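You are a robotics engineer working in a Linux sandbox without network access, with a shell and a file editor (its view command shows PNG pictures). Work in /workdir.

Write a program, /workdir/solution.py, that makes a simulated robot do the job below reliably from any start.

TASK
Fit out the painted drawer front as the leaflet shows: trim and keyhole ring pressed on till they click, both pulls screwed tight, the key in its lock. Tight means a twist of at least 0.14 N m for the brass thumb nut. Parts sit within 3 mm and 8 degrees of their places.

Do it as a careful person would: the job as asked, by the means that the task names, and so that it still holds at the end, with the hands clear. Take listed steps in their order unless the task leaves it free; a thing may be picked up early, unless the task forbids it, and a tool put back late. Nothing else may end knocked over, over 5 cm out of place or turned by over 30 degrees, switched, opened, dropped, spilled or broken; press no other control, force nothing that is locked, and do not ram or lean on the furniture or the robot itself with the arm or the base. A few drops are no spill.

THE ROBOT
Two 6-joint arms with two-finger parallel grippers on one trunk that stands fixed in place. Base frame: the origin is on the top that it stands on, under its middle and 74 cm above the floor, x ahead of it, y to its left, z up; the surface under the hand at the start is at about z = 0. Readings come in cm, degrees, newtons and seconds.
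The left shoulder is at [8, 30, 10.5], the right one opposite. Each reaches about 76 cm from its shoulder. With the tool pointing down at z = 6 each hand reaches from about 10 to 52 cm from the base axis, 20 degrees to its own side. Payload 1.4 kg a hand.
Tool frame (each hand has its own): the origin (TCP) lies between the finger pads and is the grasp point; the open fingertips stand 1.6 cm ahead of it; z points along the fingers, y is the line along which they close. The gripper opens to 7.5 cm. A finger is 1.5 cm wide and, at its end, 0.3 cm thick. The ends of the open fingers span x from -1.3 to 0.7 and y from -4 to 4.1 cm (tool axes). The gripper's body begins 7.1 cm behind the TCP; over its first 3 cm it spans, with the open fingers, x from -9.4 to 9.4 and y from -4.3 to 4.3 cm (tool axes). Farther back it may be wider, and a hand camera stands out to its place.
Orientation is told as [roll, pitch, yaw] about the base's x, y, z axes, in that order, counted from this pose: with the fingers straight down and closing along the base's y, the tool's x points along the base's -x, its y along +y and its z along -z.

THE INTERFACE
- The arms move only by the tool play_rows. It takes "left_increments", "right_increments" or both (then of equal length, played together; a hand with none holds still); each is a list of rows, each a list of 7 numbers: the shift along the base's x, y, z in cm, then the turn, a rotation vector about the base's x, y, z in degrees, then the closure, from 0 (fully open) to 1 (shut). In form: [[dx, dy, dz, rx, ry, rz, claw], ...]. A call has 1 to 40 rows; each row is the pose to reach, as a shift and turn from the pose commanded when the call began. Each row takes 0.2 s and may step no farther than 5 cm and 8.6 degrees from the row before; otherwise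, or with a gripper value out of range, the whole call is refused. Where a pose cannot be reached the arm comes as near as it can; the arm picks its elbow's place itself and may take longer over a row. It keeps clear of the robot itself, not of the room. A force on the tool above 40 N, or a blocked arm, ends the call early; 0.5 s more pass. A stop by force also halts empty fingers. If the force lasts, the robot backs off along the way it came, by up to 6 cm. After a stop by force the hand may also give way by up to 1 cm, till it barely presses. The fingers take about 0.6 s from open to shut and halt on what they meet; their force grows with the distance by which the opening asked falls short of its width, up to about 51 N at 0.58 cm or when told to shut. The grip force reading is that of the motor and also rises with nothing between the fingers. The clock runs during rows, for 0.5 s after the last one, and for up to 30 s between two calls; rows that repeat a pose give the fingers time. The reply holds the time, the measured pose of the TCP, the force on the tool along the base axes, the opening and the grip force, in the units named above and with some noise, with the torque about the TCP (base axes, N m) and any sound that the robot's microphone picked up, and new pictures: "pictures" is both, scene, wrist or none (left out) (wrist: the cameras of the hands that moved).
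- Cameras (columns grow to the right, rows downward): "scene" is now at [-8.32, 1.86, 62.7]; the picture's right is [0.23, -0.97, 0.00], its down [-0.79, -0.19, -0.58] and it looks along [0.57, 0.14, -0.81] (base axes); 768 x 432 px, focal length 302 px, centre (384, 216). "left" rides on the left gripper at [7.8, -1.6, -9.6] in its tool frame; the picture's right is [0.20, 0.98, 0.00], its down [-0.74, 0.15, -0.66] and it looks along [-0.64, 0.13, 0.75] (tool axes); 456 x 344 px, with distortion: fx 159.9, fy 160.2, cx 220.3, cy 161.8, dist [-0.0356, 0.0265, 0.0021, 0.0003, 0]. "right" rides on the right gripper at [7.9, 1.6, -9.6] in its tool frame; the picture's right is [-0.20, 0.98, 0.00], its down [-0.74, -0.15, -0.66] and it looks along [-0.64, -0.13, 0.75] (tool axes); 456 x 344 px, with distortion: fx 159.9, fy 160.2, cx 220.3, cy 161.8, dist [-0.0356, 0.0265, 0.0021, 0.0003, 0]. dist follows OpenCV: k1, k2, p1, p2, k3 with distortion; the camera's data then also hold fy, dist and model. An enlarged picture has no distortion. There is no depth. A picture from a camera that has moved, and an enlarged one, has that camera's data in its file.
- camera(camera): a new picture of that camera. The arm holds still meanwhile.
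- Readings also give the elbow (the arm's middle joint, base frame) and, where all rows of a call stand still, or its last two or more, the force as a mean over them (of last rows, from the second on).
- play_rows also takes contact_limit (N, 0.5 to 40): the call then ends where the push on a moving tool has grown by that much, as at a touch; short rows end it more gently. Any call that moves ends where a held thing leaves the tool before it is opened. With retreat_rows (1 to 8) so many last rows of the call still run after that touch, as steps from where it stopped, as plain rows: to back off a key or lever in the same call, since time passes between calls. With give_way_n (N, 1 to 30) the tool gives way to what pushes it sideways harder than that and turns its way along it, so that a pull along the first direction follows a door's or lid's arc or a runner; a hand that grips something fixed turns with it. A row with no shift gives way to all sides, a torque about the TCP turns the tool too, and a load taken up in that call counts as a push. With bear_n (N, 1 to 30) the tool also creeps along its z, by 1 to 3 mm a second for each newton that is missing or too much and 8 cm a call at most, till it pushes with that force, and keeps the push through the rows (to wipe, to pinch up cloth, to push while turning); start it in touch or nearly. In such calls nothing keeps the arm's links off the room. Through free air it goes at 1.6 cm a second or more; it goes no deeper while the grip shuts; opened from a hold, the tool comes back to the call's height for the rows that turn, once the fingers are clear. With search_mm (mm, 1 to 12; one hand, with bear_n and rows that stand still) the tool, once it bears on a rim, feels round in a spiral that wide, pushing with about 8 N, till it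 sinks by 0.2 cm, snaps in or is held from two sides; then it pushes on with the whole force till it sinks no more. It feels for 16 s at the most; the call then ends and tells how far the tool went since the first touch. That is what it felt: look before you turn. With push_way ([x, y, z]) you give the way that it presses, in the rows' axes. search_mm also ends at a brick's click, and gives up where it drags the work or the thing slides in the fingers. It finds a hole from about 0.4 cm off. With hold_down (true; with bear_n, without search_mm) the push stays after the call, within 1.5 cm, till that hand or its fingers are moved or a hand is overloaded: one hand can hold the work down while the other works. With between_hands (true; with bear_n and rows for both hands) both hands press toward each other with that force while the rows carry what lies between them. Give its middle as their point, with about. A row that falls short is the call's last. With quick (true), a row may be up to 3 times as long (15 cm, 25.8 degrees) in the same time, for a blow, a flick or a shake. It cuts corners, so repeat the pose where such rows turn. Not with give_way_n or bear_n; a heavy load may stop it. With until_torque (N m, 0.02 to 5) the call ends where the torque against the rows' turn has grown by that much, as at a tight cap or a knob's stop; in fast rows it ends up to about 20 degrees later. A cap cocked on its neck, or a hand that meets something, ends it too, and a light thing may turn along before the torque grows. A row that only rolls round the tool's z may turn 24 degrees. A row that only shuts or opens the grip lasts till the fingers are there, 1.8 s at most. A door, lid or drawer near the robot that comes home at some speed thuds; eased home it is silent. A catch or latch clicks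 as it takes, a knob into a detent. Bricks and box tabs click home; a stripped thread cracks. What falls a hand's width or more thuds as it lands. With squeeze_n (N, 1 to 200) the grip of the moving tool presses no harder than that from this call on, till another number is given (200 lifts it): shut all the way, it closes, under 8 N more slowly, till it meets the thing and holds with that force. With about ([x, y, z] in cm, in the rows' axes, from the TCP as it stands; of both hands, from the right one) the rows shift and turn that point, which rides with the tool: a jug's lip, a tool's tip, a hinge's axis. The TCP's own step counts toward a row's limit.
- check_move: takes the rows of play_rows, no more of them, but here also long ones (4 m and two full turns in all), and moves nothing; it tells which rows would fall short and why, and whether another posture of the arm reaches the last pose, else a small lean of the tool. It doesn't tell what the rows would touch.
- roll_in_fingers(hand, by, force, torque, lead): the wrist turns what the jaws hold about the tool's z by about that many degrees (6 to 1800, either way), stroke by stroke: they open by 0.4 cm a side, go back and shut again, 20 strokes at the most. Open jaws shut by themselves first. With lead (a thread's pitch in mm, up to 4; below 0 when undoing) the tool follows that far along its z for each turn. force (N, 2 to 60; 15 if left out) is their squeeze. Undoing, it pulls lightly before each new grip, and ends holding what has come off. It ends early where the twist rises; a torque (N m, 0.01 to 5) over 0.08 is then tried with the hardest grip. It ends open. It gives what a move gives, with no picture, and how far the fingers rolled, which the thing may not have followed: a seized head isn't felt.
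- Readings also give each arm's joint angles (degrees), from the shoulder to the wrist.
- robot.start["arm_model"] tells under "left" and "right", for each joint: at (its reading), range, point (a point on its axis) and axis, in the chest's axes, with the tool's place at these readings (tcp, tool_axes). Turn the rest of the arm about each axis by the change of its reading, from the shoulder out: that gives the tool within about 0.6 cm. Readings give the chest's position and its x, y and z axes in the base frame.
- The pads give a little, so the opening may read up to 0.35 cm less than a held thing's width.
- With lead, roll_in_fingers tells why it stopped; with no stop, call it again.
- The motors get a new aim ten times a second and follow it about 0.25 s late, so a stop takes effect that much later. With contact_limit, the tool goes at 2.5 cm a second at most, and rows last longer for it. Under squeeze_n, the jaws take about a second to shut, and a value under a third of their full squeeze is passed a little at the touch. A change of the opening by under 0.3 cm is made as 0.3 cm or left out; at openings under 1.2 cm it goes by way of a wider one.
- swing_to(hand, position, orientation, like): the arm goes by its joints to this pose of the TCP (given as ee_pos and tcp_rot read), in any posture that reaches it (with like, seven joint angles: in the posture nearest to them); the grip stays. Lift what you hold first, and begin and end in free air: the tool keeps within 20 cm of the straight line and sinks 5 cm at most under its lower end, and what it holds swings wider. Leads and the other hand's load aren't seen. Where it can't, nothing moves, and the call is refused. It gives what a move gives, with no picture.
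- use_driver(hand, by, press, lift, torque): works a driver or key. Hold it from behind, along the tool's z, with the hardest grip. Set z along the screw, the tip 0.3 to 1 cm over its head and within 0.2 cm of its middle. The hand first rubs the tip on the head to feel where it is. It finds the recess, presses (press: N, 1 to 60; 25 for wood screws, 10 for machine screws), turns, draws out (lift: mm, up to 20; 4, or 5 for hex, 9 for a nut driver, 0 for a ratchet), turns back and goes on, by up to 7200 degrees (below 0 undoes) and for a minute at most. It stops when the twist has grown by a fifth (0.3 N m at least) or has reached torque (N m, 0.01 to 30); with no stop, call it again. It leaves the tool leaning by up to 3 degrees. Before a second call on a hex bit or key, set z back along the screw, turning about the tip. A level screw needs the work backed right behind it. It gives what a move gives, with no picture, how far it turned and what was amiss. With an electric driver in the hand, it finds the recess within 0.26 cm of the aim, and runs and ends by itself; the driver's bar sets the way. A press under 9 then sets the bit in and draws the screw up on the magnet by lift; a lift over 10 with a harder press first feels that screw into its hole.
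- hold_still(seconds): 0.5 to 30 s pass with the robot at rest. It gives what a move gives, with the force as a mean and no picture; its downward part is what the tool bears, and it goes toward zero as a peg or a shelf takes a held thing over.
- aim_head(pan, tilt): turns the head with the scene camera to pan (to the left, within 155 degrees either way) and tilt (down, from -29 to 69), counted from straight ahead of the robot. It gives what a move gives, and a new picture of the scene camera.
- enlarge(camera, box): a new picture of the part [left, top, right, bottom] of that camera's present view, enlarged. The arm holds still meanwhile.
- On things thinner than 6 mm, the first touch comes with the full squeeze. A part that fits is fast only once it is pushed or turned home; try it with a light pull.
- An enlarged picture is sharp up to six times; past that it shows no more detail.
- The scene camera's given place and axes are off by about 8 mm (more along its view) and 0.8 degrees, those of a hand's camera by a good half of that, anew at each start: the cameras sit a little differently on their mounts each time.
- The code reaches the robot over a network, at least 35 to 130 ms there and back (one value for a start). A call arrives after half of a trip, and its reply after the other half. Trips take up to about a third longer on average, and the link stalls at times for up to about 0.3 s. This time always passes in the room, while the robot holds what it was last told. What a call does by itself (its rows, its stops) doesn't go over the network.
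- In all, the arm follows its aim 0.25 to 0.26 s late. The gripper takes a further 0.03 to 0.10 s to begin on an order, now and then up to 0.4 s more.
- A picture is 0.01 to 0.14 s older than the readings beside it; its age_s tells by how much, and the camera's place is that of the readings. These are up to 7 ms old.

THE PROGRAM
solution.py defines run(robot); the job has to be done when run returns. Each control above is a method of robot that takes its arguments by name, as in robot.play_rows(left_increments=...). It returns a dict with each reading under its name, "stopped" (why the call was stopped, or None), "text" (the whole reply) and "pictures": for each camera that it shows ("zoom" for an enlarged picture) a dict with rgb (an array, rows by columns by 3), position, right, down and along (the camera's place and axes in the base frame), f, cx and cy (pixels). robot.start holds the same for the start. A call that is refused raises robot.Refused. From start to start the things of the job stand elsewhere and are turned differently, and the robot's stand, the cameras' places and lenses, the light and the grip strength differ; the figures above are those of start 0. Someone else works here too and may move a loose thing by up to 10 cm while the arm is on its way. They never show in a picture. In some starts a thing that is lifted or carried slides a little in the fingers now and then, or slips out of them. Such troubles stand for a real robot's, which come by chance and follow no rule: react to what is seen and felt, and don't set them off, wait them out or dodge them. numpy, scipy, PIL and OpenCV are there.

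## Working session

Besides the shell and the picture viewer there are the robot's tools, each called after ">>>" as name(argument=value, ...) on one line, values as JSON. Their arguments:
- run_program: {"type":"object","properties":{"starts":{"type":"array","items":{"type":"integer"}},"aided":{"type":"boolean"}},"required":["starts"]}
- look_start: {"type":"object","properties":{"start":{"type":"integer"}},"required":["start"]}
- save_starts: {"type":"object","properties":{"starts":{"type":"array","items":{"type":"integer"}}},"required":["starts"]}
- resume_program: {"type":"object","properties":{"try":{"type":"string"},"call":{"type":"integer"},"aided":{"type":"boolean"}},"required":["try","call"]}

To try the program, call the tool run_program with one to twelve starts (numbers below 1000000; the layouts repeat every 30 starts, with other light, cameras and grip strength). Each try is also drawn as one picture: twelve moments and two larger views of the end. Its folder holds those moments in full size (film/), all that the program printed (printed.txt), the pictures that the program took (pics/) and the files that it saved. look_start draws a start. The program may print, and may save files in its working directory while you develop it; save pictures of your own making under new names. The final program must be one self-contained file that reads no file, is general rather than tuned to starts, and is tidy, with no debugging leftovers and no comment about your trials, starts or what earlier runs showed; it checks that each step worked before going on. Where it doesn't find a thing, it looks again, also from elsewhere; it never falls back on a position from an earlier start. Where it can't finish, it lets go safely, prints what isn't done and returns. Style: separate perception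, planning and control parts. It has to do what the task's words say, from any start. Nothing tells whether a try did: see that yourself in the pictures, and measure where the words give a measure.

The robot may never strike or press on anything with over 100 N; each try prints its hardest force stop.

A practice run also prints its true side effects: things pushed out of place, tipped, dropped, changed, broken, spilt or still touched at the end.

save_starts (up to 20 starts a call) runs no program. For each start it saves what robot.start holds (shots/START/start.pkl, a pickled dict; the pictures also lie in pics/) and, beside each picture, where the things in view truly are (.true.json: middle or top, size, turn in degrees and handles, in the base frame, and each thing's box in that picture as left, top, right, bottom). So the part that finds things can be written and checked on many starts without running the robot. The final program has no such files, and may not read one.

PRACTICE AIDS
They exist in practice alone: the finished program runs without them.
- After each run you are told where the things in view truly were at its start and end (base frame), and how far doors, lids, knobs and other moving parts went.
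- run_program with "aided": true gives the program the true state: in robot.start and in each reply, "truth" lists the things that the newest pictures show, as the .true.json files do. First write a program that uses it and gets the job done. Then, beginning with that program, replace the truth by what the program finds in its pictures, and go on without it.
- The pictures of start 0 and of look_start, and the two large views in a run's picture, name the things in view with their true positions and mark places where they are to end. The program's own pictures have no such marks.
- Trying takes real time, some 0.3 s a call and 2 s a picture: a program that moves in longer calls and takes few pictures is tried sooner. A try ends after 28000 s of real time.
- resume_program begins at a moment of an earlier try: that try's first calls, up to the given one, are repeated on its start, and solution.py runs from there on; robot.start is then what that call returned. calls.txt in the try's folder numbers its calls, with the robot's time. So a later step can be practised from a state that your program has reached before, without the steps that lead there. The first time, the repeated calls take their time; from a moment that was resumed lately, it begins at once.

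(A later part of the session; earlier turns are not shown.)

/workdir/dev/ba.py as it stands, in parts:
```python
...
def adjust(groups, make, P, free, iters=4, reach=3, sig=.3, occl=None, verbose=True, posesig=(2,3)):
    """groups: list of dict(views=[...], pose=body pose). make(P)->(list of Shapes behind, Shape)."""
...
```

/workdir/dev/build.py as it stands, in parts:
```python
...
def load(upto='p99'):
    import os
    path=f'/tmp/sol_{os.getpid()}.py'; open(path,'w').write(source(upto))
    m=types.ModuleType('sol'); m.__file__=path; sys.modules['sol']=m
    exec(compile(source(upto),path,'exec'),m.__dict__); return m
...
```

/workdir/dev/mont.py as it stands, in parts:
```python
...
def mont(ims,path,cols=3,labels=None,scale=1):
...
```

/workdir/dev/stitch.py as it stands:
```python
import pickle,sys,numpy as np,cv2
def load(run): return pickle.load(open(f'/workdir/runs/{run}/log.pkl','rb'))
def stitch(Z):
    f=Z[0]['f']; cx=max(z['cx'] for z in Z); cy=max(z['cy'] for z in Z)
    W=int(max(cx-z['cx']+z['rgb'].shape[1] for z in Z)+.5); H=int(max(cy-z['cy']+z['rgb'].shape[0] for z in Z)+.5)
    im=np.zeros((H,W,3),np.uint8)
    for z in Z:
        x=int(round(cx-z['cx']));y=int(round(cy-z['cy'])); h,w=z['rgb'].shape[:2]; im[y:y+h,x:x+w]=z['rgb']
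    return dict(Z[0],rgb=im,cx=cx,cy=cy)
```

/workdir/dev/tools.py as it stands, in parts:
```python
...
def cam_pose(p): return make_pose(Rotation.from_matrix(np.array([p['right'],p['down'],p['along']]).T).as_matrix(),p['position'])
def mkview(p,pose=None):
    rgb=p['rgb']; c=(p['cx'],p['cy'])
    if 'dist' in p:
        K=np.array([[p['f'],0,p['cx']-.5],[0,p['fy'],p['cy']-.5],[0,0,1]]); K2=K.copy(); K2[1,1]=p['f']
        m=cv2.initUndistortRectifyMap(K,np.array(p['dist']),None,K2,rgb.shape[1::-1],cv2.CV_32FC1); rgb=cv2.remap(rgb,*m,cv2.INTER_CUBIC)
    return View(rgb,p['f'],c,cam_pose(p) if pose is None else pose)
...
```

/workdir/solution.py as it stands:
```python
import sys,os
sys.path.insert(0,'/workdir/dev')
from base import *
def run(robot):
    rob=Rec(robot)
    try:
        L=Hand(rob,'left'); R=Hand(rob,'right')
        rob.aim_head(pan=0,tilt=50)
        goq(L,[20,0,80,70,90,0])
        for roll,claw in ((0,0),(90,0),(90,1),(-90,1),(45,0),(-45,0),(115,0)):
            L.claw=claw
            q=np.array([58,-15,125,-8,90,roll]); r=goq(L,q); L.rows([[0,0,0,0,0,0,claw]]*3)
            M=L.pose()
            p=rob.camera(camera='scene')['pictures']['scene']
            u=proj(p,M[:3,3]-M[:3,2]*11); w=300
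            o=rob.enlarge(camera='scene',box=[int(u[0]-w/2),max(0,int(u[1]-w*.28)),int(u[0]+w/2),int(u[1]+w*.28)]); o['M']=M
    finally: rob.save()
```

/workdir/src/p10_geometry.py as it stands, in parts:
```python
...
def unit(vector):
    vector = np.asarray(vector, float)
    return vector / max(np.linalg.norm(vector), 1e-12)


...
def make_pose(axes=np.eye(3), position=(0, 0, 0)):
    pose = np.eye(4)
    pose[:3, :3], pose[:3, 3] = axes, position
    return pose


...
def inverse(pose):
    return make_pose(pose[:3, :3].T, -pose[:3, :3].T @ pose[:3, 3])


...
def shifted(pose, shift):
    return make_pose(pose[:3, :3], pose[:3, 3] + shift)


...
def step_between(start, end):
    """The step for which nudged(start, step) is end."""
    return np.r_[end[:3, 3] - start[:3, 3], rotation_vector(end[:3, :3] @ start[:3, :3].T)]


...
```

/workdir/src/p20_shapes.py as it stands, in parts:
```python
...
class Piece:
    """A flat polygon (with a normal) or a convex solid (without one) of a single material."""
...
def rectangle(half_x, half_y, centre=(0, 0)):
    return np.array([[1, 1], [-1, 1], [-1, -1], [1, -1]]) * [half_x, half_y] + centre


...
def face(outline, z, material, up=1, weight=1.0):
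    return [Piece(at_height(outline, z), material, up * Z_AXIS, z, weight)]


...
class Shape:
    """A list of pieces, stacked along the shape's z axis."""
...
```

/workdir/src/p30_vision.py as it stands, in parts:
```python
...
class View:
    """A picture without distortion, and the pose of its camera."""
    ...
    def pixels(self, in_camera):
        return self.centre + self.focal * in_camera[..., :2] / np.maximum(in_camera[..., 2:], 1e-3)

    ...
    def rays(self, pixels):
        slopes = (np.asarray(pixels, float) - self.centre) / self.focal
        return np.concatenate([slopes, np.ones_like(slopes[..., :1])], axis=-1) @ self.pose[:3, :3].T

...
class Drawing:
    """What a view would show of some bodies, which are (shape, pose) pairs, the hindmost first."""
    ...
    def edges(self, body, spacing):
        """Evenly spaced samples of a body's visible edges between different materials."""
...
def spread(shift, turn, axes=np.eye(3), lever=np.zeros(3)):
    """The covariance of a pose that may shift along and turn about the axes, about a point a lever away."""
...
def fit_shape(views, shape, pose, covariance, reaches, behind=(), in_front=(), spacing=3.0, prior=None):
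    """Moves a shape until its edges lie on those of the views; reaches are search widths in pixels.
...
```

```bash
cd /workdir && cat dev/tools.py dev/base.py dev/ba.py dev/build.py
```

```text
import sys,pickle,glob,time
sys.path.insert(0,'/workdir/dev')
import build; S=build.load()
from sol import *
from mont import mont
from stitch import stitch
np.set_printoptions(precision=3,suppress=True,linewidth=170)
def load(run): return pickle.load(open(glob.glob(f'/workdir/runs/{int(run):03d}_*/log.pkl')[0],'rb'))
def cam_pose(p): return make_pose(Rotation.from_matrix(np.array([p['right'],p['down'],p['along']]).T).as_matrix(),p['position'])
def mkview(p,pose=None):
    rgb=p['rgb']; c=(p['cx'],p['cy'])
    if 'dist' in p:
        K=np.array([[p['f'],0,p['cx']-.5],[0,p['fy'],p['cy']-.5],[0,0,1]]); K2=K.copy(); K2[1,1]=p['f']
        m=cv2.initUndistortRectifyMap(K,np.array(p['dist']),None,K2,rgb.shape[1::-1],cv2.CV_32FC1); rgb=cv2.remap(rgb,*m,cv2.INTER_CUBIC)
    return View(rgb,p['f'],c,cam_pose(p) if pose is None else pose)
def overlay(view,bodies,which=None,scale=2,edges=None):
    im=cv2.resize(view.rgb,None,fx=scale,fy=scale,interpolation=cv2.INTER_CUBIC)
    d=Drawing(view,bodies)
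    for b in (range(len(bodies)) if which is None else which):
        e=d.edges(b,2.0)
        if e is None: continue
        e.search(2.5)
        for u,t,o in zip(e.pixels,e.trust()/e.weights,e.offsets):
            c=(0,255,0) if t>.3 and abs(o)<1.2 else (255,0,255)
            x,y=(u*scale).astype(int); im[y,x]=c
    return im
def ortho(v,x0,x1,y0,y1,z,res,grid=1.0):
    xs=x1-(np.arange(int((x1-x0)/res))+.5)*res; ys=y1-(np.arange(int((y1-y0)/res))+.5)*res
    Y,X=np.meshgrid(ys,xs); u=v.project(np.stack([X,Y,np.full_like(X,z)],-1))-.5
    im=cv2.remap(v.rgb,u[...,0].astype('f4'),u[...,1].astype('f4'),cv2.INTER_CUBIC)
    if grid:
        for x in range(int(np.ceil(x0)),int(np.floor(x1))+1):
            r=int((x1-x)/res); cv2.putText(im,str(x),(0,r),0,.4,(255,255,255))
            for y in range(int(np.ceil(y0)),int(np.floor(y1))+1):
                c=int((y1-y)/res); cv2.drawMarker(im,(c,r),(0,255,255),cv2.MARKER_CROSS,4)
        for y in range(int(np.ceil(y0)),int(np.floor(y1))+1): cv2.putText(im,str(y),(int((y1-y)/res),12),0,.4,(255,255,255))
    return im
def save(im,name='o'): cv2.imwrite(f'/workdir/pics/{name}.png',im[...,::-1])
import numpy as np, pickle, time
from scipy.spatial.transform import Rotation as Rot
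R_DOWN = np.diag([-1.0, 1.0, -1.0])
def rv(v): return Rot.from_rotvec(np.radians(v)).as_matrix()
def logR(R): return np.degrees(Rot.from_matrix(R).as_rotvec())
def rpy(a): return Rot.from_euler('xyz', a, degrees=True).as_matrix() @ R_DOWN
def T(R=np.eye(3), p=(0,0,0)):
    M=np.eye(4); M[:3,:3]=R; M[:3,3]=p; return M
def inv(M): return T(M[:3,:3].T, -M[:3,:3].T@M[:3,3])
J=[0,1,3,4,5,6]
class Kin:
    def __init__(s, start, side):
        m=start['arm_model'][side]
        s.q0=np.array(m['at'])[J]; s.lim=np.array(m['range'])[J]
        c=np.array(start['chest position'])
        s.pt=np.array(m['point'])[J]+c; s.ax=np.array(m['axis'])[J]; s.ax/=np.linalg.norm(s.ax,axis=1)[:,None]
        s.T0=T(Rot.from_matrix(np.array(m['tool_axes']).T).as_matrix(), np.array(m['tcp'])+c)
    def fk(s,q,jac=False):
        M=np.eye(4); A=[];P=[]
        for i in range(6):
            A.append(M[:3,:3]@s.ax[i]); P.append(M[:3,:3]@s.pt[i]+M[:3,3])
            R=rv(s.ax[i]*(q[i]-s.q0[i])); M=M@T(R,s.pt[i]-R@s.pt[i])
        M=M@s.T0
        if not jac: return M
        A=np.array(A);P=np.array(P)
        return M, np.vstack([np.radians(np.cross(A,M[:3,3]-P)).T, A.T]),A,P
    def ik(s,G,q=None):
        q=np.array([0,25,76,79,90,0.]) if q is None else np.array(q,float)
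        for it in range(100):
            M,Jc,_,_=s.fk(q,True)
            e=np.r_[G[:3,3]-M[:3,3], logR(G[:3,:3]@M[:3,:3].T)]
            if np.abs(e).max()<1e-3: return q,True
            d=np.linalg.solve(Jc.T@Jc+1e-3*np.eye(6),Jc.T@e)
            d*=min(1,15/np.abs(d).max())
            q=np.clip(q+d,s.lim[:,0],s.lim[:,1])
        return q,False
class Rec:
    def __init__(s,robot): s.r=robot; s.log=[('start',{},robot.start)]; s.last=robot.start; s.start=robot.start
    def __getattr__(s,n):
        f=getattr(s.r,n)
        def g(**k):
            t=time.time(); o=f(**k); o['_wall']=time.time()-t; s.log.append((n,k,o))
            if 'left_ee_pos' in o: s.last=o
            return o
        return g
    def save(s): pickle.dump(s.log,open('log.pkl','wb'))
class Hand:
    def __init__(s,rob,side):
        s.rob=rob; s.side=side; s.kin=Kin(rob.start,side); s.claw=0.0
    def pose(s): r=s.rob.last; return T(rpy(r[s.side+'_tcp_rot']), r[s.side+'_ee_pos'])
    def q(s): return np.array(s.rob.last[s.side+'_joint angles'])[J]
    def rows(s,rows,**k): return s.rob.play_rows(**{s.side+'_increments':[list(map(float,r)) for r in rows]},**k)
    def go(s,G,step=3.0,astep=7.0,**k):
        M=s.pose(); dp=G[:3,3]-M[:3,3]; dr=logR(G[:3,:3]@M[:3,:3].T)
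        n=int(max(1,np.ceil(np.linalg.norm(dp)/step),np.ceil(np.linalg.norm(dr)/astep)))
        return s.rows([np.r_[dp*i/n,dr*i/n,s.claw] for i in range(1,n+1)],**k)
    def err(s,G):
        M=s.pose(); return np.r_[M[:3,3]-G[:3,3],logR(M[:3,:3]@G[:3,:3].T)]
def proj(p,X):
    d=np.array(X)-p['position']; z=d@p['along']
    return np.stack([p['cx']+p['f']*(d@p['right'])/z, p['cy']+p['f']*(d@p['down'])/z],-1)
def camT(p): return T(Rot.from_matrix(np.array([p['right'],p['down'],p['along']]).T).as_matrix(),p['position'])
def goq(h,q1):
    q0=h.q(); q1=np.array(q1,float)
    n=max(1,int(np.ceil(np.abs(q1-q0).max()/3.5)))
    for a in range(0,n,20):
        Ma=h.kin.fk(q0+(q1-q0)*a/n); rows=[]
        for i in range(a+1,min(n,a+20)+1):
            G=h.kin.fk(q0+(q1-q0)*i/n); rows.append(np.r_[G[:3,3]-Ma[:3,3],logR(G[:3,:3]@Ma[:3,:3].T),h.claw])
        r=h.rows(rows)
    return r
from tools import *
from scipy.spatial import cKDTree
def adjust(groups, make, P, free, iters=4, reach=3, sig=.3, occl=None, verbose=True, posesig=(2,3)):
    """groups: list of dict(views=[...], pose=body pose). make(P)->(list of Shapes behind, Shape)."""
    P=dict(P); P0=dict(P); d=.02
    for it in range(iters):
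        sh=make(P); pert=[make({**P,k:P[k]+d}) for k in free]
        n=len(free); A=np.eye(n)/sig**2; b=np.array([(P0[k]-P[k])/sig**2 for k in free]); keep=[]; tot=[]
        for g in groups:
            R=[];J=[];W=[]
            for v in g['views']:
                fr=g.get('front',[]); gr=Drawing(v,g.get('behind',[]))
                def ed(s,sp):
                    dr=Drawing(v,[(x,g['pose']) for x in s]+fr,gr); E=[dr.edges(i,sp) for i in range(len(s))]; return [e for e in E if e is not None]
                E=ed(sh,3.0)
                if not E: continue
                for e in E: e.search(reach)
                r,j=map(np.concatenate,zip(*(e.linearised(np.eye(4),g['pose'][:3,3]) for e in E)))
                u=np.vstack([e.pixels for e in E]); nn=np.vstack([e.normals for e in E]); t=np.concatenate([e.trust() for e in E]); mi=np.concatenate([e.inner for e in E])
                jp=np.zeros((len(r),n))
                for i,s in enumerate(pert):
                    F=ed(s,1.0); u2=np.vstack([e.pixels for e in F]); n2=np.vstack([e.normals for e in F]); m2=np.concatenate([e.inner for e in F])
                    dd,k=cKDTree(np.c_[u2,n2*8,m2*50]).query(np.c_[u,nn*8,mi*50])
                    x=((u2[k]-u)*(nn+n2[k])/2).sum(1); jp[:,i]=np.where((dd<3.5)&(np.abs(x)>1e-3),x/d,0)
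                w=t/(1+(r/(.4*reach))**2)**2*g.get('w',1)
                R.append(r);J.append(np.c_[j,jp]);W.append(w)
            if not R: keep.append(None); continue
            r,Jm,w=map(np.concatenate,(R,J,W))
            N=Jm.T@(Jm*w[:,None]); rhs=-Jm.T@(w*r); N[:6,:6]+=np.linalg.inv(g.get('cov',spread(*posesig)))
            Ni=np.linalg.inv(N[:6,:6]); A+=N[6:,6:]-N[6:,:6]@Ni@N[:6,6:]; b+=rhs[6:]-N[6:,:6]@Ni@rhs[:6]
            keep.append((Ni,N[:6,6:],rhs[:6])); tot.append(np.sqrt((w*r*r).sum()/w.sum()))
        x=np.linalg.solve(A,b)
        for k,v in zip(free,x): P[k]+=v
        for g,kp in zip(groups,keep):
            if kp: g['pose']=nudged(g['pose'],kp[0]@(kp[2]-kp[1]@x))
        if verbose: print(it,'rms',np.round(tot,2))
    sd=np.sqrt(np.diag(np.linalg.inv(A)))
    print(' '.join(f'{k}={P[k]:.3f}({s:.3f})' for k,s in zip(free,sd)))
    return P
def wrist_groups(L):
    G=[]
    for i,(n,k,o) in enumerate(L):
        if n=='play_rows' and o.get('pictures'):
            side=list(o['pictures'])[0]; G.append(dict(views=[],native=mkview(o['pictures'][side]),side=side,i=i,o=o,idx=[]))
        if n=='enlarge' and G and k['camera']==G[-1]['side']: G[-1]['views'].append(mkview(o['pictures']['zoom'])); G[-1]['idx'].append(i)
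    return G
import glob,sys,types
def source(upto='p99'):
    return ''.join(open(f).read() for f in sorted(glob.glob('/workdir/src/p*.py')) if f.split('/')[-1][:3]<=upto)
def load(upto='p99'):
    import os
    path=f'/tmp/sol_{os.getpid()}.py'; open(path,'w').write(source(upto))
    m=types.ModuleType('sol'); m.__file__=path; sys.modules['sol']=m
    exec(compile(source(upto),path,'exec'),m.__dict__); return m
if __name__=='__main__': open('/workdir/solution.py','w').write(source())
```

```bash
cd /workdir && cat dev/m1.py dev/m7.py; cat dev/mont.py; cat solution.py; ls start0/pics shots/0 shots/0/pics; python3 -c "
import pickle
s=pickle.load(open('shots/0/start.pkl','rb'))
for k,v in s.items():
    if k!='pictures': print(k,':',v)
print({k:{a:(b if a!='rgb' else b.shape) for a,b in v.items()} for k,v in s['pictures'].items()})
"
```

```text
from tools import *
P=dict(hx=9.0,hy=24.1,cx=7.1,cy=22.1,rr=1.4,sw=.64,ll=19.7,sl=4.7,lp=15,sp=3.05,pr=.3,ph=.6,s1=10.4,s2=16.8,sx=1.5,sr=.29,sh=1.7,br=.58,bh=.8,hr=.3,bx=0.3,
       top=3.2,m1=13.3,m2=18.1,mw=.78,mh=1.15,ber=.44,beh=.25,sx0=-11.0,sx1=21.3,sy=41.5)
def board(P):
    g=type('o',(),P); p=prism(rectangle(g.hx,g.hy),1.4-g.top,0,'paint','paint_side')
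    for s in (1,-1):
        p+=face(rectangle(g.sw,g.ll,(s*g.cx,0)),0,'bare')+face(rectangle(g.sl,g.sw,(0,s*g.cy)),0,'bare')
        for t in (1,-1): p+=face(circle(g.rr,(s*g.cx,t*g.cy)),0,'bare')
    for s in (1,-1):
        for t in (1,-1):
            for c in ((s*g.cx,t*g.cy),(s*g.cx,t*g.lp),(s*g.sp,t*g.cy)):
                p+=lathe([(g.pr,0),(g.pr,g.ph-.1),(g.pr-.08,g.ph)],'peg',c,20)+face(circle(g.pr-.08,c,20),g.ph,'peg_top')
        for y in (g.s1,g.s2): p+=lathe([(g.sr,0),(g.sr,g.sh-.15),(g.sr-.1,g.sh)],'steel',(g.sx,s*y),20)
    p+=lathe([(g.br,0),(g.br,g.bh)],'barrel',(g.bx,0))+face(circle(g.br,(g.bx,0)),g.bh,'bright_steel')+face(circle(g.hr,(g.bx,0)),g.bh,'hole')
    return p
def mould(P,n):
    g=type('o',(),P); p=prism(rectangle(g.mw,n/2-.02),0,g.mh,'walnut','walnut_side')
    for i in range(n): p+=dome(g.ber,g.mh,g.beh,'gold',(0,i-n/2+.5))
    return p
if __name__=='__main__':
    v=mkview(pickle.load(open('/workdir/pics/big12.pkl','rb')))
    B=Shape(board(P)); sheet=Shape(prism(rectangle(16,41.5,(5,0)),-3.2,-1.8,'sheet','ply_edge'))
    pose=flat_pose(31,2,3.2); t=time.time()
    f=fit_shape([v],B,pose,spread(1,1),[20,12,6,3,2,2],behind=[(sheet,pose)])
    print(time.time()-t,f.pose,f.match,f.samples)
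    save(overlay(v,[(sheet,f.pose),(B,f.pose)],[1],1)[200:760,700:1700])
from ba import *
V={k:View(*v) for k,v in pickle.load(open('/workdir/pics/V7.pkl','rb')).items()}
Z=-1.94
sheet=Shape(prism([[-10.6,-41.87],[22.12,-41.87],[22.12,41.87],[-10.6,41.87]],Z-1.4,Z,'sheet','ply_edge'))
def run(name,make,P,free,pose,ids,show,reach=(8,4,2.5),cov=None):
    # every picture gets a small pose freedom of its own
    G=[dict(views=[V[i]],pose=pose.copy(),behind=[(sheet,np.eye(4))],cov=spread(.03,.1)) for i in ids]
    for r in reach: P=adjust(G,make,P,free,iters=3,reach=r,sig=.3,verbose=False) if r==reach[-1] else quiet(G,make,P,free,r)
    ims=[overlay(V[i],[(sheet,np.eye(4))]+[(s,g['pose']) for s in make(P)],[1],scale=1) for i,g in zip(ids,G) if i in show]
    print(name,np.mean([step_between(pose,g['pose']) for g in G],0))
    return P,ims
import io,contextlib
def quiet(G,make,P,free,r):
    with contextlib.redirect_stdout(io.StringIO()): return adjust(G,make,P,free,iters=2,reach=r,sig=.3,verbose=False)
def O(P): return type('o',(),P)
leafpts=np.array([(11.6,40.15),(10.2,40.05),(10.0,40.6),(8.95,40.15),(8.4,40.6),(7.5,39.95),(6.95,40.2),(6.2,39.35),(5.75,39.4),(4.95,38.4),(4.68,37.15),(5.8,36.5),(6.7,36.85),(7.3,36.45),(8.3,37.05),(8.95,36.85),(9.55,37.65),(10.25,37.65),(10.6,38.5),(11.1,38.75)])-[8.1,38.5]
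def leaf(P):
    g=O(P); o=np.array([(P[f'x{i}'],P[f'y{i}']) for i in range(20)])
    return [Shape(prism(o,0,g.h,'teal','teal_side'))]
def rosette(P):
    g=O(P); p=lathe([(g.r,0),(g.r,g.h)],'walnut_side')+face(circle(g.r2),g.h,'walnut')
    for c in circle(g.rb,count=8): p+=dome(g.b,g.h,g.bh,'gold',c)
    return [Shape(p+dome(g.c,g.h,g.ch,'orange'))]
def ring(P):
    g=O(P); return [Shape(lathe([(g.r,0),(g.r,g.h)],'bore')+face(circle(g.r),g.h,'brass_face')+face(circle(g.ri),g.h,'hole'))]
def nut(P):
    g=O(P); return [Shape(lathe([(g.r,0),(g.r,g.h),(g.r2,g.h2)],'brass')+lathe([(g.r2,g.h2),(g.r3,g.h3),(g.r4,g.h4),(.05,2.4)],'brass'))]
def plate(P):
    g=O(P); q=np.array([(P[f'x{i}'],P[f'y{i}']) for i in range(7)])
    half=np.vstack([[[g.w,0]],q,[[0,g.l]],q[::-1]*[-1,1]]); o=np.vstack([half,-half])
    p=prism(o,0,g.h,'brass_face','brass')
    for s in (1,-1): p+=face(circle(g.hr,(0,s*3.2)),g.h,'hole')
    return [Shape(p)]
def bail(P):
    g=O(P); p=[]
    for s in (1,-1):
        p+=tube([(-.7,s*3.2,g.z0,g.r0),(g.x1,s*g.y1,g.z1,g.r1),(g.x2,s*g.y2,g.z2,g.r2),(g.x3,s*g.y3,g.z3,g.r3),(g.x4,s*g.y4,g.z4,g.r4),(g.kx,s*g.kl2,g.kz,g.r4)],'brass')
        p+=lathe([(g.er,0),(g.er,g.eh)],'brass',(0,s*3.2))+face(circle(g.er,(0,s*3.2)),g.eh,'brass_face')+face(circle(g.hr,(0,s*3.2)),g.eh,'bore')
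    p+=moved(lathe([(g.kr2,-g.kl2),(g.kr,-g.kl),(g.kr,g.kl),(g.kr2,g.kl2)],'brass'),make_pose(rotation([90,0,0]),(g.kx,0,g.kz)))
    return [Shape(p)]
def key(P):
    g=O(P); bow=lathe([(g.r,-g.t),(g.r,g.t)],'key')+face(circle(g.r),g.t,'key_face')+face(circle(g.r),-g.t,'key_face',-1)
    b=prism(rectangle(g.bw,g.bw),0,g.bh,'block','block_side')
    return [Shape(b+lathe([(g.sr,g.bh),(g.sr,g.z-g.r)],'key')+moved(bow,make_pose(rotation([0,90,0]),(0,0,g.z))))]
if __name__=='__main__':
    ims=[]; R={}
    P={**{f'x{i}':p[0] for i,p in enumerate(leafpts)},**{f'y{i}':p[1] for i,p in enumerate(leafpts)},'h':1.15}
    R['leaf'],im=run('leaf',leaf,P,list(P),flat_pose(8.1,38.5,Z),[0,5,10,15,22,27,31],[5,15]); ims+=im
    P=dict(r=1.65,r2=1.62,h=1.05,rb=1.0,b=.37,bh=.35,c=.5,ch=.4)
    R['ros'],im=run('ros',rosette,P,list(P),flat_pose(19.26,25,Z),[0,18,24,14,22],[18,24]); ims+=im
    P=dict(r=1.3,h=1.0,ri=.62)
    R['ring'],im=run('ring',ring,P,list(P),flat_pose(20.06,38.5,Z),[0,17,23,14],[17,23],(25,12,5,2.5)); ims+=im
    P=dict(r=1.08,h=1.1,r2=.68,h2=1.5,r3=.66,h3=1.95,r4=.45,h4=2.25)
    R['nut'],im=run('nut',nut,P,list(P),flat_pose(15.26,39,Z),[0,16,22,14,31],[16,31]); ims+=im
    q=[(1.4,.6),(1.7,1.4),(1.2,2.25),(1.68,3.15),(1.2,4.0),(1.25,4.75),(.6,5.4)]
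    P={**{f'x{i}':p[0] for i,p in enumerate(q)},**{f'y{i}':p[1] for i,p in enumerate(q)},'h':.4,'w':1.85,'l':6,'hr':.37}
    R['plate'],im=run('plate',plate,P,list(P),flat_pose(-7.24,34.5,Z+.8),[3,32,27,28,4,31],[32,28]); ims+=im
    P=dict(z0=.3,r0=.25,x1=-1.7,y1=3.25,z1=.3,r1=.27,x2=-2.7,y2=3.5,z2=.3,r2=.38,x3=-3.8,y3=3.1,z3=.3,r3=.42,x4=-4.25,y4=1.8,z4=.3,r4=.4,kx=-4.3,kz=.38,kl=.7,kl2=1.3,kr=.78,kr2=.42,er=.85,eh=.6,hr=.37)
    R['bail'],im=run('bail',bail,P,list(P),flat_pose(1.0,33.5,Z+.4),[4,9,28,33,27,31,3],[4,28,33,9]); ims+=im
    P=dict(r=1.2,t=.25,z=4.6,bw=1.3,bh=2.0,sr=.25)
    R['key'],im=run('key',key,P,list(P),flat_pose(20.26,-38.5,Z),[51,55,60],[51,55],(25,12,5,2.5)); ims+=im
    mont(ims,'/workdir/pics/w.png',4); pickle.dump(R,open('/workdir/pics/parts.pkl','wb'))
import numpy as np,cv2
def mont(ims,path,cols=3,labels=None,scale=1):
    ims=[cv2.resize(i,None,fx=scale,fy=scale,interpolation=cv2.INTER_AREA if scale<1 else cv2.INTER_CUBIC) if scale!=1 else i for i in ims]
    h=max(i.shape[0] for i in ims); w=max(i.shape[1] for i in ims); rows=-(-len(ims)//cols)
    W=np.zeros((h*rows,w*cols,3),np.uint8)
    for k,i in enumerate(ims):
        i=np.ascontiguousarray(i).copy()
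        if labels is not None: cv2.putText(i,str(labels[k]),(3,14),0,.5,(255,255,255),1)
        W[k//cols*h:k//cols*h+i.shape[0],k%cols*w:k%cols*w+i.shape[1]]=i
    cv2.imwrite(path,W[...,::-1])
import sys,os
sys.path.insert(0,'/workdir/dev')
from base import *
def run(robot):
    rob=Rec(robot)
    try:
        L=Hand(rob,'left'); R=Hand(rob,'right')
        rob.aim_head(pan=0,tilt=50)
        goq(L,[20,0,80,70,90,0])
        for roll,claw in ((0,0),(90,0),(90,1),(-90,1),(45,0),(-45,0),(115,0)):
            L.claw=claw
            q=np.array([58,-15,125,-8,90,roll]); r=goq(L,q); L.rows([[0,0,0,0,0,0,claw]]*3)
            M=L.pose()
            p=rob.camera(camera='scene')['pictures']['scene']
            u=proj(p,M[:3,3]-M[:3,2]*11); w=300
            o=rob.enlarge(camera='scene',box=[int(u[0]-w/2),max(0,int(u[1]-w*.28)),int(u[0]+w/2),int(u[1]+w*.28)]); o['M']=M
    finally: rob.save()
shots/0:
pics
start.pkl

shots/0/pics:
000_left.json
000_left.png
000_left.true.json
000_right.json
000_right.png
000_right.true.json
000_scene.json
000_scene.png
000_scene.true.json

start0/pics:
000_left.json
000_left.png
000_right.json
000_right.png
000_scene.json
000_scene.png
stopped : None
text : t: 0.0
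left_ee_pos: [39.85, 29.62, 11.23]
left_tcp_rot: [-0.4, 0.9, 0.0]
left_contact_force: [0.1, -0.6, 0.2]
left_moment: [-0.02, 0.0, 0.0]
left_finger_gap: 7.5
left_grasp_force: 0.1
left_joint angles: [0.4, 25.6, 0.0, 76.2, 79.1, 89.6, 0.4]
left_elbow: [19.39, 29.9, 34.3]
right_ee_pos: [39.79, -29.67, 11.92]
right_tcp_rot: [0.2, 1.9, -0.1]
right_contact_force: [-0.5, -0.4, -0.5]
right_moment: [-0.03, -0.04, -0.01]
right_finger_gap: 7.5
right_grasp_force: 0.1
right_joint angles: [0.4, 26.6, 0.0, 73.3, 82.0, 89.8, 0.5]
right_elbow: [19.78, -29.93, 34.1]
chest position: [0.02, -0.0, 10.49]
chest axes: [[1.0, 0.0, 0.0], [0.0, 1.0, 0.0], [0.0, 0.0, 1.0]]
head pan, tilt: [13.6, 54.3]
t : 0.0
left_ee_pos : [39.85, 29.62, 11.23]
left_tcp_rot : [-0.4, 0.9, 0.0]
left_contact_force : [0.1, -0.6, 0.2]
left_moment : [-0.02, 0.0, 0.0]
left_finger_gap : 7.5
left_grasp_force : 0.1
left_joint angles : [0.4, 25.6, 0.0, 76.2, 79.1, 89.6, 0.4]
left_elbow : [19.39, 29.9, 34.3]
right_ee_pos : [39.79, -29.67, 11.92]
right_tcp_rot : [0.2, 1.9, -0.1]
right_contact_force : [-0.5, -0.4, -0.5]
right_moment : [-0.03, -0.04, -0.01]
right_finger_gap : 7.5
right_grasp_force : 0.1
right_joint angles : [0.4, 26.6, 0.0, 73.3, 82.0, 89.8, 0.5]
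right_elbow : [19.78, -29.93, 34.1]
chest position : [0.02, -0.0, 10.49]
chest axes : [[1.0, 0.0, 0.0], [0.0, 1.0, 0.0], [0.0, 0.0, 1.0]]
head pan, tilt : [13.6, 54.3]
arm_model : {'left': {'at': [0.39, 25.6, 0.01, 76.17, 79.09, 89.58, 0.38], 'range': [[-148.0, 173.0], [-88.0, 118.0], [0.0, 0.0], [2.0, 175.0], [-88.0, 88.0], [2.0, 178.0], [-118.0, 118.0]], 'point': [[6.0, 30.0, -4.09], [8.0, 29.98, 0.0], [8.0, 29.98, 0.0], [19.41, 29.91, 23.81], [44.62, 29.73, 24.69], [48.45, 29.71, 17.23], [44.45, 29.71, 13.76]], 'axis': [[0.0, 0.0, -1.0], [0.0068, 1.0, 0.0], [0.0, 0.0, 0.0], [0.0068, 1.0, 0.0], [0.0068, 1.0, 0.0], [0.9999, -0.0068, -0.0151], [0.0152, 0.0073, 0.9999]], 'slides': [False, False, False, False, False, False, False], 'tcp': [39.85, 29.62, 0.73], 'tool_axes': [[-0.9999, 0.0001, 0.0152], [0.0, 1.0, -0.0073], [-0.0152, -0.0073, -0.9999]]}, 'right': {'at': [0.41, 26.65, 0.0, 73.28, 82.0, 89.79, 0.52], 'range': [[-148.0, 173.0], [-88.0, 118.0], [0.0, 0.0], [2.0, 175.0], [-88.0, 88.0], [2.0, 178.0], [-118.0, 118.0]], 'point': [[6.0, -30.0, -4.09], [8.0, -29.98, 0.0], [8.0, -29.98, 0.0], [19.84, -29.9, 23.6], [45.01, -29.72, 25.29], [48.71, -29.7, 17.76], [44.64, -29.71, 14.36]], 'axis': [[0.0, 0.0, 1.0], [-0.0071, 1.0, 0.0], [0.0, 0.0, 0.0], [-0.0071, 1.0, 0.0], [-0.0071, 1.0, 0.0], [-0.9994, -0.0071, 0.0336], [-0.0337, 0.0035, -0.9994]], 'slides': [False, False, False, False, False, False, False], 'tcp': [39.8, -29.66, 1.42], 'tool_axes': [[-0.9994, 0.0021, 0.0337], [0.0022, 1.0, 0.0034], [-0.0337, 0.0035, -0.9994]]}}
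{'scene': {'position': array([-8.32,  1.86, 62.7 ]), 'right': array([ 0.2346, -0.9721,  0.    ]), 'down': array([-0.7891, -0.1904, -0.5841]), 'along': array([ 0.5678,  0.137 , -0.8117]), 'f': 301.9, 'cx': 384.0, 'cy': 216.0, 'age_s': 0.019, 'rgb': (432, 768, 3)}, 'right': {'position': array([ 32.33, -28.03,  21.79]), 'right': array([ 0.2051,  0.9788, -0.003 ]), 'down': array([ 0.76  , -0.1574,  0.6306]), 'along': array([ 0.6167, -0.1316, -0.7761]), 'f': 159.9, 'cx': 220.3, 'cy': 161.8, 'fy': 160.2, 'dist': array([-0.0356,  0.0265,  0.0021,  0.0003,  0.    ]), 'model': 'radial', 'age_s': 0.038, 'rgb': (344, 456, 3)}, 'left': {'position': array([32.22, 28.04, 21.01]), 'right': array([-0.203 ,  0.9792, -0.0032]), 'down': array([0.7488, 0.1572, 0.6439]), 'along': array([ 0.631 ,  0.1283, -0.7651]), 'f': 159.9, 'cx': 220.3, 'cy': 161.8, 'fy': 160.2, 'dist': array([-0.0356,  0.0265,  0.0021,  0.0003,  0.    ]), 'model': 'radial', 'age_s': 0.042, 'rgb': (344, 456, 3)}}
```

View /workdir/start0/pics/000_scene.png

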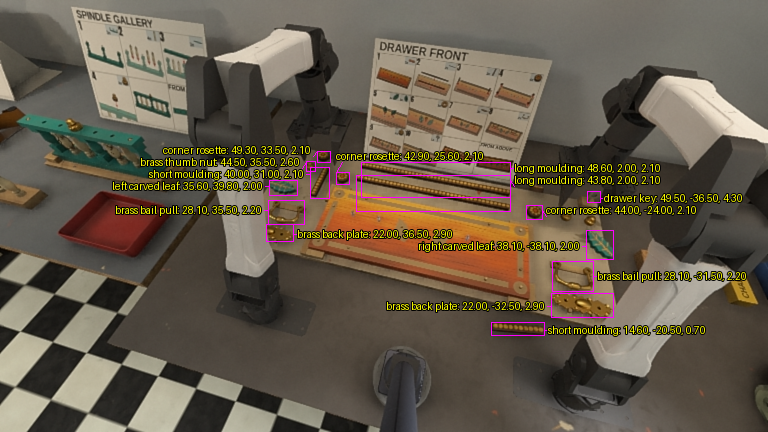

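View /workdir/start0/pics/000_left.png

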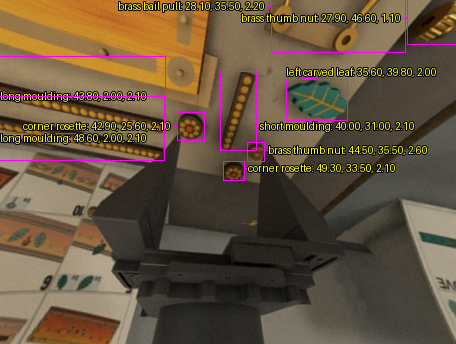

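```bash
cd /workdir && cat > dev/t.py <<'E'
from tools import *
L=load(8)
def br(im,g=0.55): return (255*(im/255.)**g).astype(np.uint8)
ims=[br(L[i][2]['pictures']['zoom']['rgb']) for i in (4,7,10,16,24,27,30,36)]
mont(ims,'/workdir/pics/w.png',4,labels=[4,7,10,16,24,27,30,36])
for i in (3,6,9,12,15,18,23,26,29,32,35,38):
    o=L[i][2]; print(i,L[i][0],o.get('left_finger_gap'),o.get('right_finger_gap'),list(o.get('pictures',{})))
E
cd dev && python3 t.py
```

```text
3 play_rows 7.5 7.5 ['left']
6 play_rows 5.3 7.5 ['left']
9 play_rows 3.4 7.5 ['left']
12 play_rows 1.5 7.5 ['left']
15 play_rows 0.0 7.5 ['left']
18 play_rows 7.5 7.5 ['left']
23 play_rows 7.5 7.5 ['right']
26 play_rows 7.5 5.3 ['right']
29 play_rows 7.5 3.4 ['right']
32 play_rows 7.5 1.5 ['right']
35 play_rows 7.5 0.0 ['right']
38 play_rows 7.5 7.5 ['right']
```

View /workdir/pics/w.png

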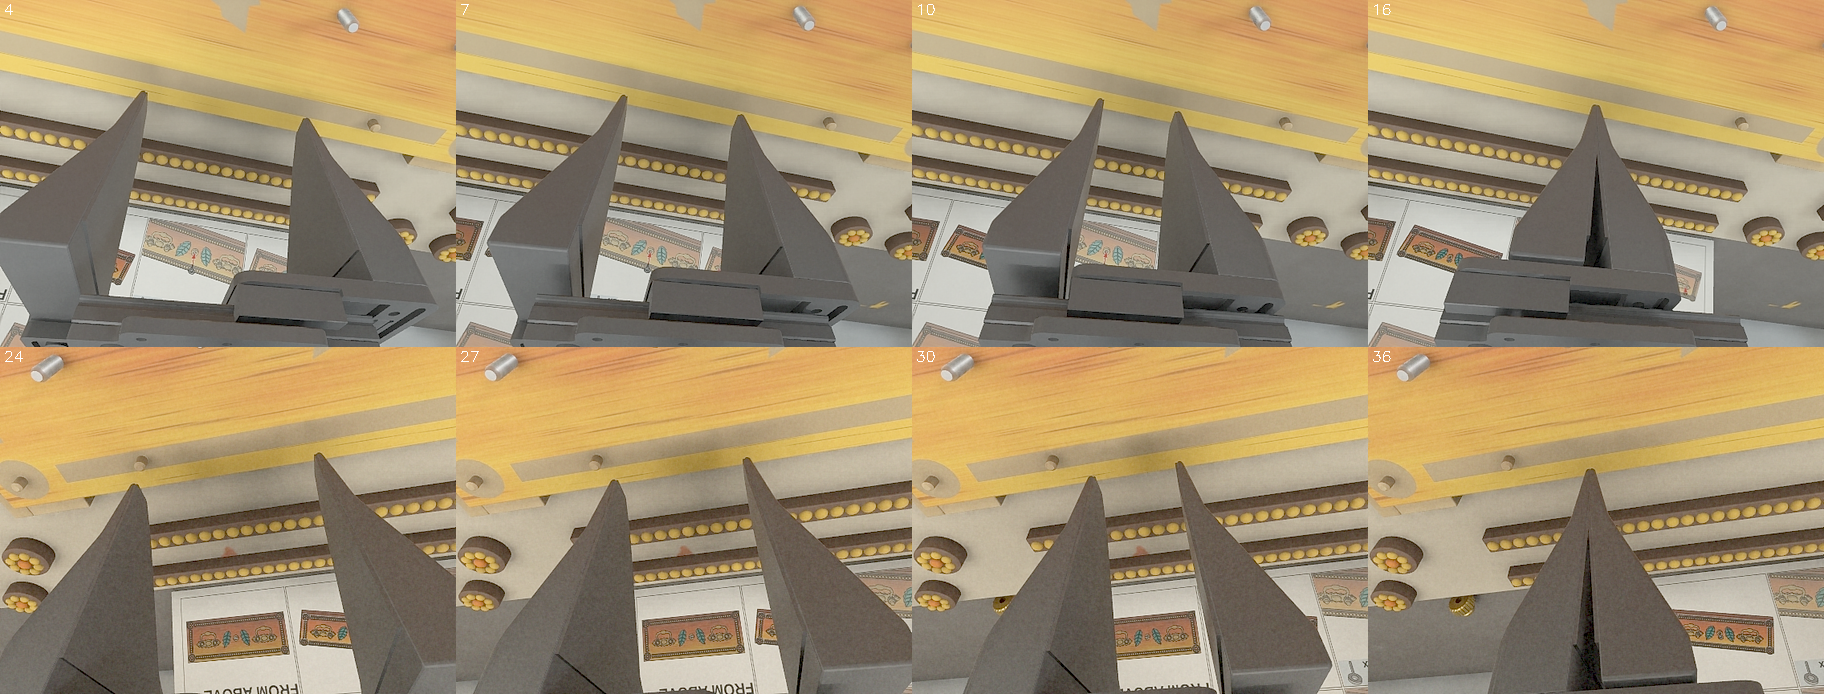

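```bash
cd /workdir && cat > dev/t.py <<'E'
from tools import *
L=load(8)
def tool(o,side): return make_pose(Rotation.from_euler('xyz',o[side+'_tcp_rot'],degrees=True).as_matrix()@FINGERS_DOWN,o[side+'_ee_pos'])
for i,side in ((3,'left'),(6,'left'),(15,'left'),(23,'right'),(26,'right')):
    o=L[i][2]; print((inverse(tool(o,side))@cam_pose(o['pictures'][side]))[:3].ravel())
ML=make_pose(Rotation.from_matrix([[.203,-.738,-.643],[.979,.153,.133],[0,-.657,.754]]).as_matrix(),(7.81,-1.61,-9.66))
def ray(u): 
    v=View(np.zeros((5,5,3),np.uint8),299.9,(228.6,139.8),ML); return unit(v.rays(np.array(u)/2.))
def tri(obs):
    # obs: (pixel, sign, gap)
    A=np.zeros((3,3));b=np.zeros(3)
    for u,s,g in obs:
        d=ray(u)*[1,s,1]; o=ML[:3,3]*[1,s,1]-[0,g/2,0]; P=np.eye(3)-np.outer(d,d); A+=P;b+=P@o
    return np.linalg.solve(A,b)
print('tip',tri([((290,184),-1,7.5),((610,237),1,7.5),((336,191),-1,5.3),((568,230),1,5.3)]))
print('knee',tri([((294,215),-1,7.5),((594,266),1,7.5),((551,260),1,5.3)]))
print('kink',tri([((222,256),-1,7.5),((655,305),1,7.5),((276,270),-1,5.3),((617,312),1,5.3)]))
print('ifb',tri([((137,492),-1,7.5),((223,497),-1,5.3)]),tri([((748,562),1,7.5),((675,553),1,5.3)]))
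print('ofb',tri([((-20,478),-1,7.5),((66,482),-1,5.3)]),tri([((848,570),1,7.5),((790,565),1,5.3)]))
print('oc',tri([((88,435),-1,5.3),((755,487),1,5.3)]))
for u,s in (((217,590),-1),((574,545),1)):
    d=ray(u)
    for yy in (0,.3): print(s,yy,ML[:3,3]+d*(s*(3.75+yy)-ML[1,3])/d[1])
def br(im,g=0.55): return (255*(im/255.)**g).astype(np.uint8)
ims=[br(L[i][2]['pictures']['zoom']['rgb']) for i in (5,8,11,17,25,28,31,37)]
mont(ims,'/workdir/pics/w.png',4)
E
cd dev && python3 t.py
```

```text
[ 0.203 -0.738 -0.643  7.781  0.979  0.153  0.134 -1.568 -0.    -0.657  0.754 -9.689]
[ 0.203 -0.738 -0.643  7.807  0.979  0.154  0.133 -1.551  0.001 -0.657  0.754 -9.667]
[ 0.204 -0.738 -0.643  7.807  0.979  0.154  0.134 -1.567 -0.    -0.656  0.754 -9.665]
[-0.203 -0.739 -0.643  7.838  0.979 -0.152 -0.134  1.701  0.001 -0.656  0.754 -9.637]
[-0.201 -0.739 -0.643  7.84   0.98  -0.152 -0.131  1.667 -0.001 -0.657  0.754 -9.667]
tip [-0.202  0.156  2.205]
knee [-0.961 -0.031  1.969]
kink [-0.565  0.981 -0.107]
ifb [-0.257  0.535 -5.483] [ 0.303  0.364 -5.906]
ofb [-0.873  2.797 -5.184] [-1.122  3.331 -5.183]
oc [-0.53   2.715 -4.372]
-1 0 [-5.368 -3.75  -4.73 ]
-1 0.3 [-7.215 -4.05  -4.039]
1 0 [-4.924  3.75  -3.319]
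1 0.3 [-5.637  4.05  -2.964]
```

View /workdir/pics/w.png

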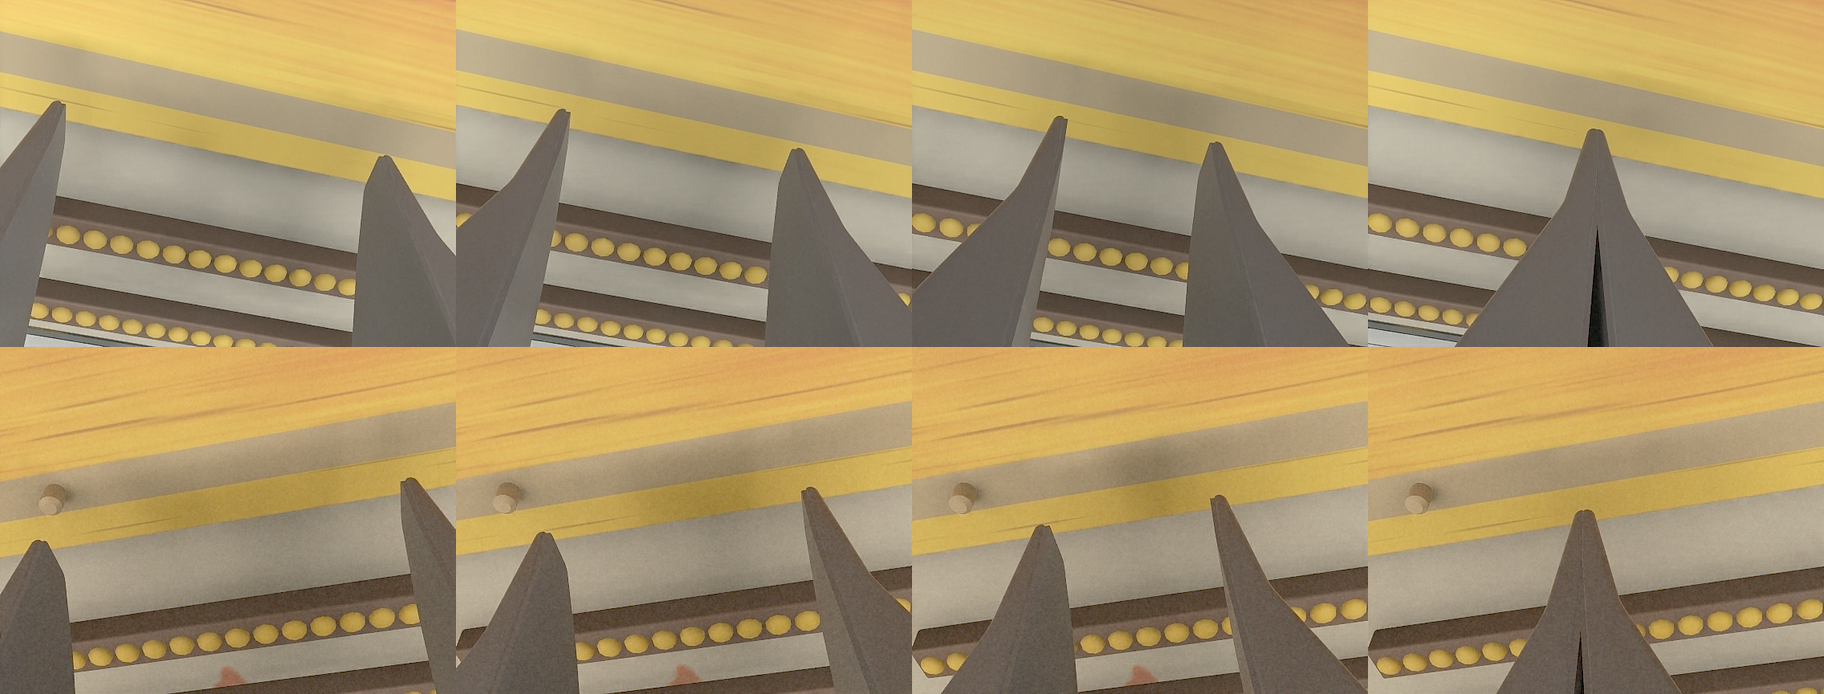

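```bash
cd /workdir && sed -i 's/sh=make(P); pert=\[make({\*\*P,k:P\[k\]+d}) for k in free\]/cache={}/; s/                fr=g.get(.front.,\[\]); gr=Drawing(v,g.get(.behind.,\[\]))/                fr=g.get("front",[]); gr=Drawing(v,g.get("behind",[])); ex=getattr(v,"extra",{}); key=str(ex)\n                if bg: gr.materials[0]=MATERIALS.index(bg)\n                if key not in cache: cache[key]=make({**P,**ex}),[make({**P,**ex,k:P[k]+d}) for k in free]\n                sh,pert=cache[key]/; s/posesig=(2,3)):/posesig=(2,3),bg=None):/' dev/ba.py && cat > dev/m8.py <<'E'
from ba import *
L=load(8)
MO={'left':make_pose(Rotation.from_matrix([[.203,-.738,-.643],[.979,.153,.133],[0,-.657,.754]]).as_matrix(),(7.81,-1.6,-9.66)),
'right':make_pose(Rotation.from_matrix([[-.203,-.738,-.643],[.979,-.153,-.133],[0,-.657,.754]]).as_matrix(),(7.83,1.63,-9.64))}
def O(P): return type('o',(),P)
def fingers(P):
    g=O(P); p=[]
    A=[(g.ax,0,g.az),(g.ax-.05,g.at,g.az),(g.kx,0,g.kz),(g.kx,g.at,g.kz)]
    B=[(g.bfx,0,g.bz),(g.box,g.bt,g.bz),(g.bbx,0,g.bbz),(g.bbx,g.bt*.8,g.bbz)]
    C=[(g.cfx,g.cy,-5),(g.cox,g.ct,g.cz),(g.cbx,g.cy,-4),(g.cbx,g.ct*.8,-4)]
    for s in (-1,1):
        for q in (A+B,B+C):
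            pts=(np.array(q)+[0,P['gap']/2,0])*[1,s,1]; p.append(Piece(pts,'finger',None,0))
    return [Shape(p)]
P=dict(ax=-.15,az=2.15,at=.25,kx=-.95,kz=1.95,bfx=-.15,bz=-.1,box=-.5,bt=.95,bbx=-2.3,bbz=-.1,cfx=0,cy=.4,cox=-.55,ct=2.75,cz=-4.4,cbx=-5.9)
if __name__=='__main__':
    G=[]
    for side,ids in (('left',(3,6,9,12,15)),('right',(23,26,29,32,35))):
        V=[]
        for i in ids:
            for j in (1,2):
                v=mkview(L[i+j][2]['pictures']['zoom'],MO[side]); v.extra={'gap':L[i][2][side+'_finger_gap']}
                if j==1: v=View(v.rgb[:235],v.focal,v.centre,v.pose); v.extra={'gap':L[i][2][side+'_finger_gap']}
                V.append(v)
        G.append(dict(views=V,pose=np.eye(4),cov=spread(.5,.3,lever=MO[side][:3,3])))
    def fitm(g,reaches):
        v=g['views'][0]; 
        bgs=Shape(face(rectangle(300,300),30,'sheet',-1))
        return fit_shape([v],fingers({**P,'gap':7.5})[0],g['pose'],g['cov'],reaches,behind=[(bgs,np.eye(4))]).pose
    G[1]['pose']=shifted(np.eye(4),np.array([.7,0,-1.0]))
    for g in G: g['pose']=fitm(g,[30,20,12,8,5,3]); print(step_between(np.eye(4),g['pose']))
    free=[k for k in P if k not in('bbz',)]
    for r in (10,6,3,2): P=adjust(G,fingers,P,free,iters=3,reach=r,sig=.3,bg='sheet')
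    for g in G: print(step_between(np.eye(4),g['pose']))
    ims=[]
    for g in G:
        for v in g['views'][:4]:
            im=(255*(v.rgb/255.)**.55).astype(np.uint8); e=Drawing(v,[(fingers({**P,**v.extra})[0],g['pose'])]).edges(0,3.)
            for u in e.pixels.astype(int): im[u[1],u[0]]=(0,255,0)
            ims.append(im)
    mont(ims,'/workdir/pics/w.png',4); pickle.dump((P,[g['pose'] for g in G]),open('/workdir/pics/finger.pkl','wb'))
E
cd dev && python3 m8.py
```

```text
[ 0.031  0.105  0.187  0.374 -0.007 -0.274]
[ 0.543 -0.234 -1.723 -0.102  0.092  0.112]
0 rms [2.26 2.13]
1 rms [1.44 1.31]
2 rms [1.2  1.18]
ax=0.140(0.061) az=1.368(0.021) at=0.276(0.003) kx=-1.004(0.063) kz=1.472(0.020) bfx=-0.328(0.076) bz=-1.090(0.024) box=0.089(0.059) bt=0.736(0.005) bbx=-2.383(0.063) cfx=-0.382(0.227) cy=0.314(0.008) cox=-0.093(0.061) ct=2.534(0.011) cz=-4.996(0.031) cbx=-6.170(0.097)
0 rms [0.7  0.68]
1 rms [0.63 0.62]
2 rms [0.59 0.55]
ax=0.141(0.104) az=1.357(0.033) at=0.293(0.003) kx=-0.987(0.105) kz=1.400(0.032) bfx=-0.448(0.113) bz=-1.335(0.035) box=0.157(0.103) bt=0.757(0.005) bbx=-2.292(0.105) cfx=-0.743(0.261) cy=0.294(0.009) cox=0.230(0.105) ct=2.438(0.013) cz=-5.372(0.044) cbx=-6.004(0.129)
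0 rms [0.28 0.28]
1 rms [0.27 0.26]
2 rms [0.27 0.26]
ax=0.149(0.090) az=1.334(0.035) at=0.295(0.004) kx=-0.979(0.091) kz=1.347(0.035) bfx=-0.513(0.112) bz=-1.372(0.037) box=0.155(0.089) bt=0.768(0.005) bbx=-2.245(0.094) cfx=-0.996(0.268) cy=0.282(0.010) cox=0.241(0.091) ct=2.460(0.023) cz=-5.462(0.065) cbx=-5.898(0.122)
0 rms [0.19 0.19]
1 rms [0.19 0.19]
2 rms [0.19 0.19]
ax=0.152(0.085) az=1.324(0.035) at=0.294(0.004) kx=-0.976(0.087) kz=1.329(0.035) bfx=-0.487(0.109) bz=-1.386(0.037) box=0.155(0.083) bt=0.769(0.005) bbx=-2.232(0.088) cfx=-1.161(0.271) cy=0.271(0.011) cox=0.235(0.085) ct=2.458(0.028) cz=-5.458(0.075) cbx=-5.828(0.121)
[-0.213  0.023  0.76   0.211  0.447 -0.406]
[ 0.296 -0.173 -1.093  0.24   0.427  0.099]
```

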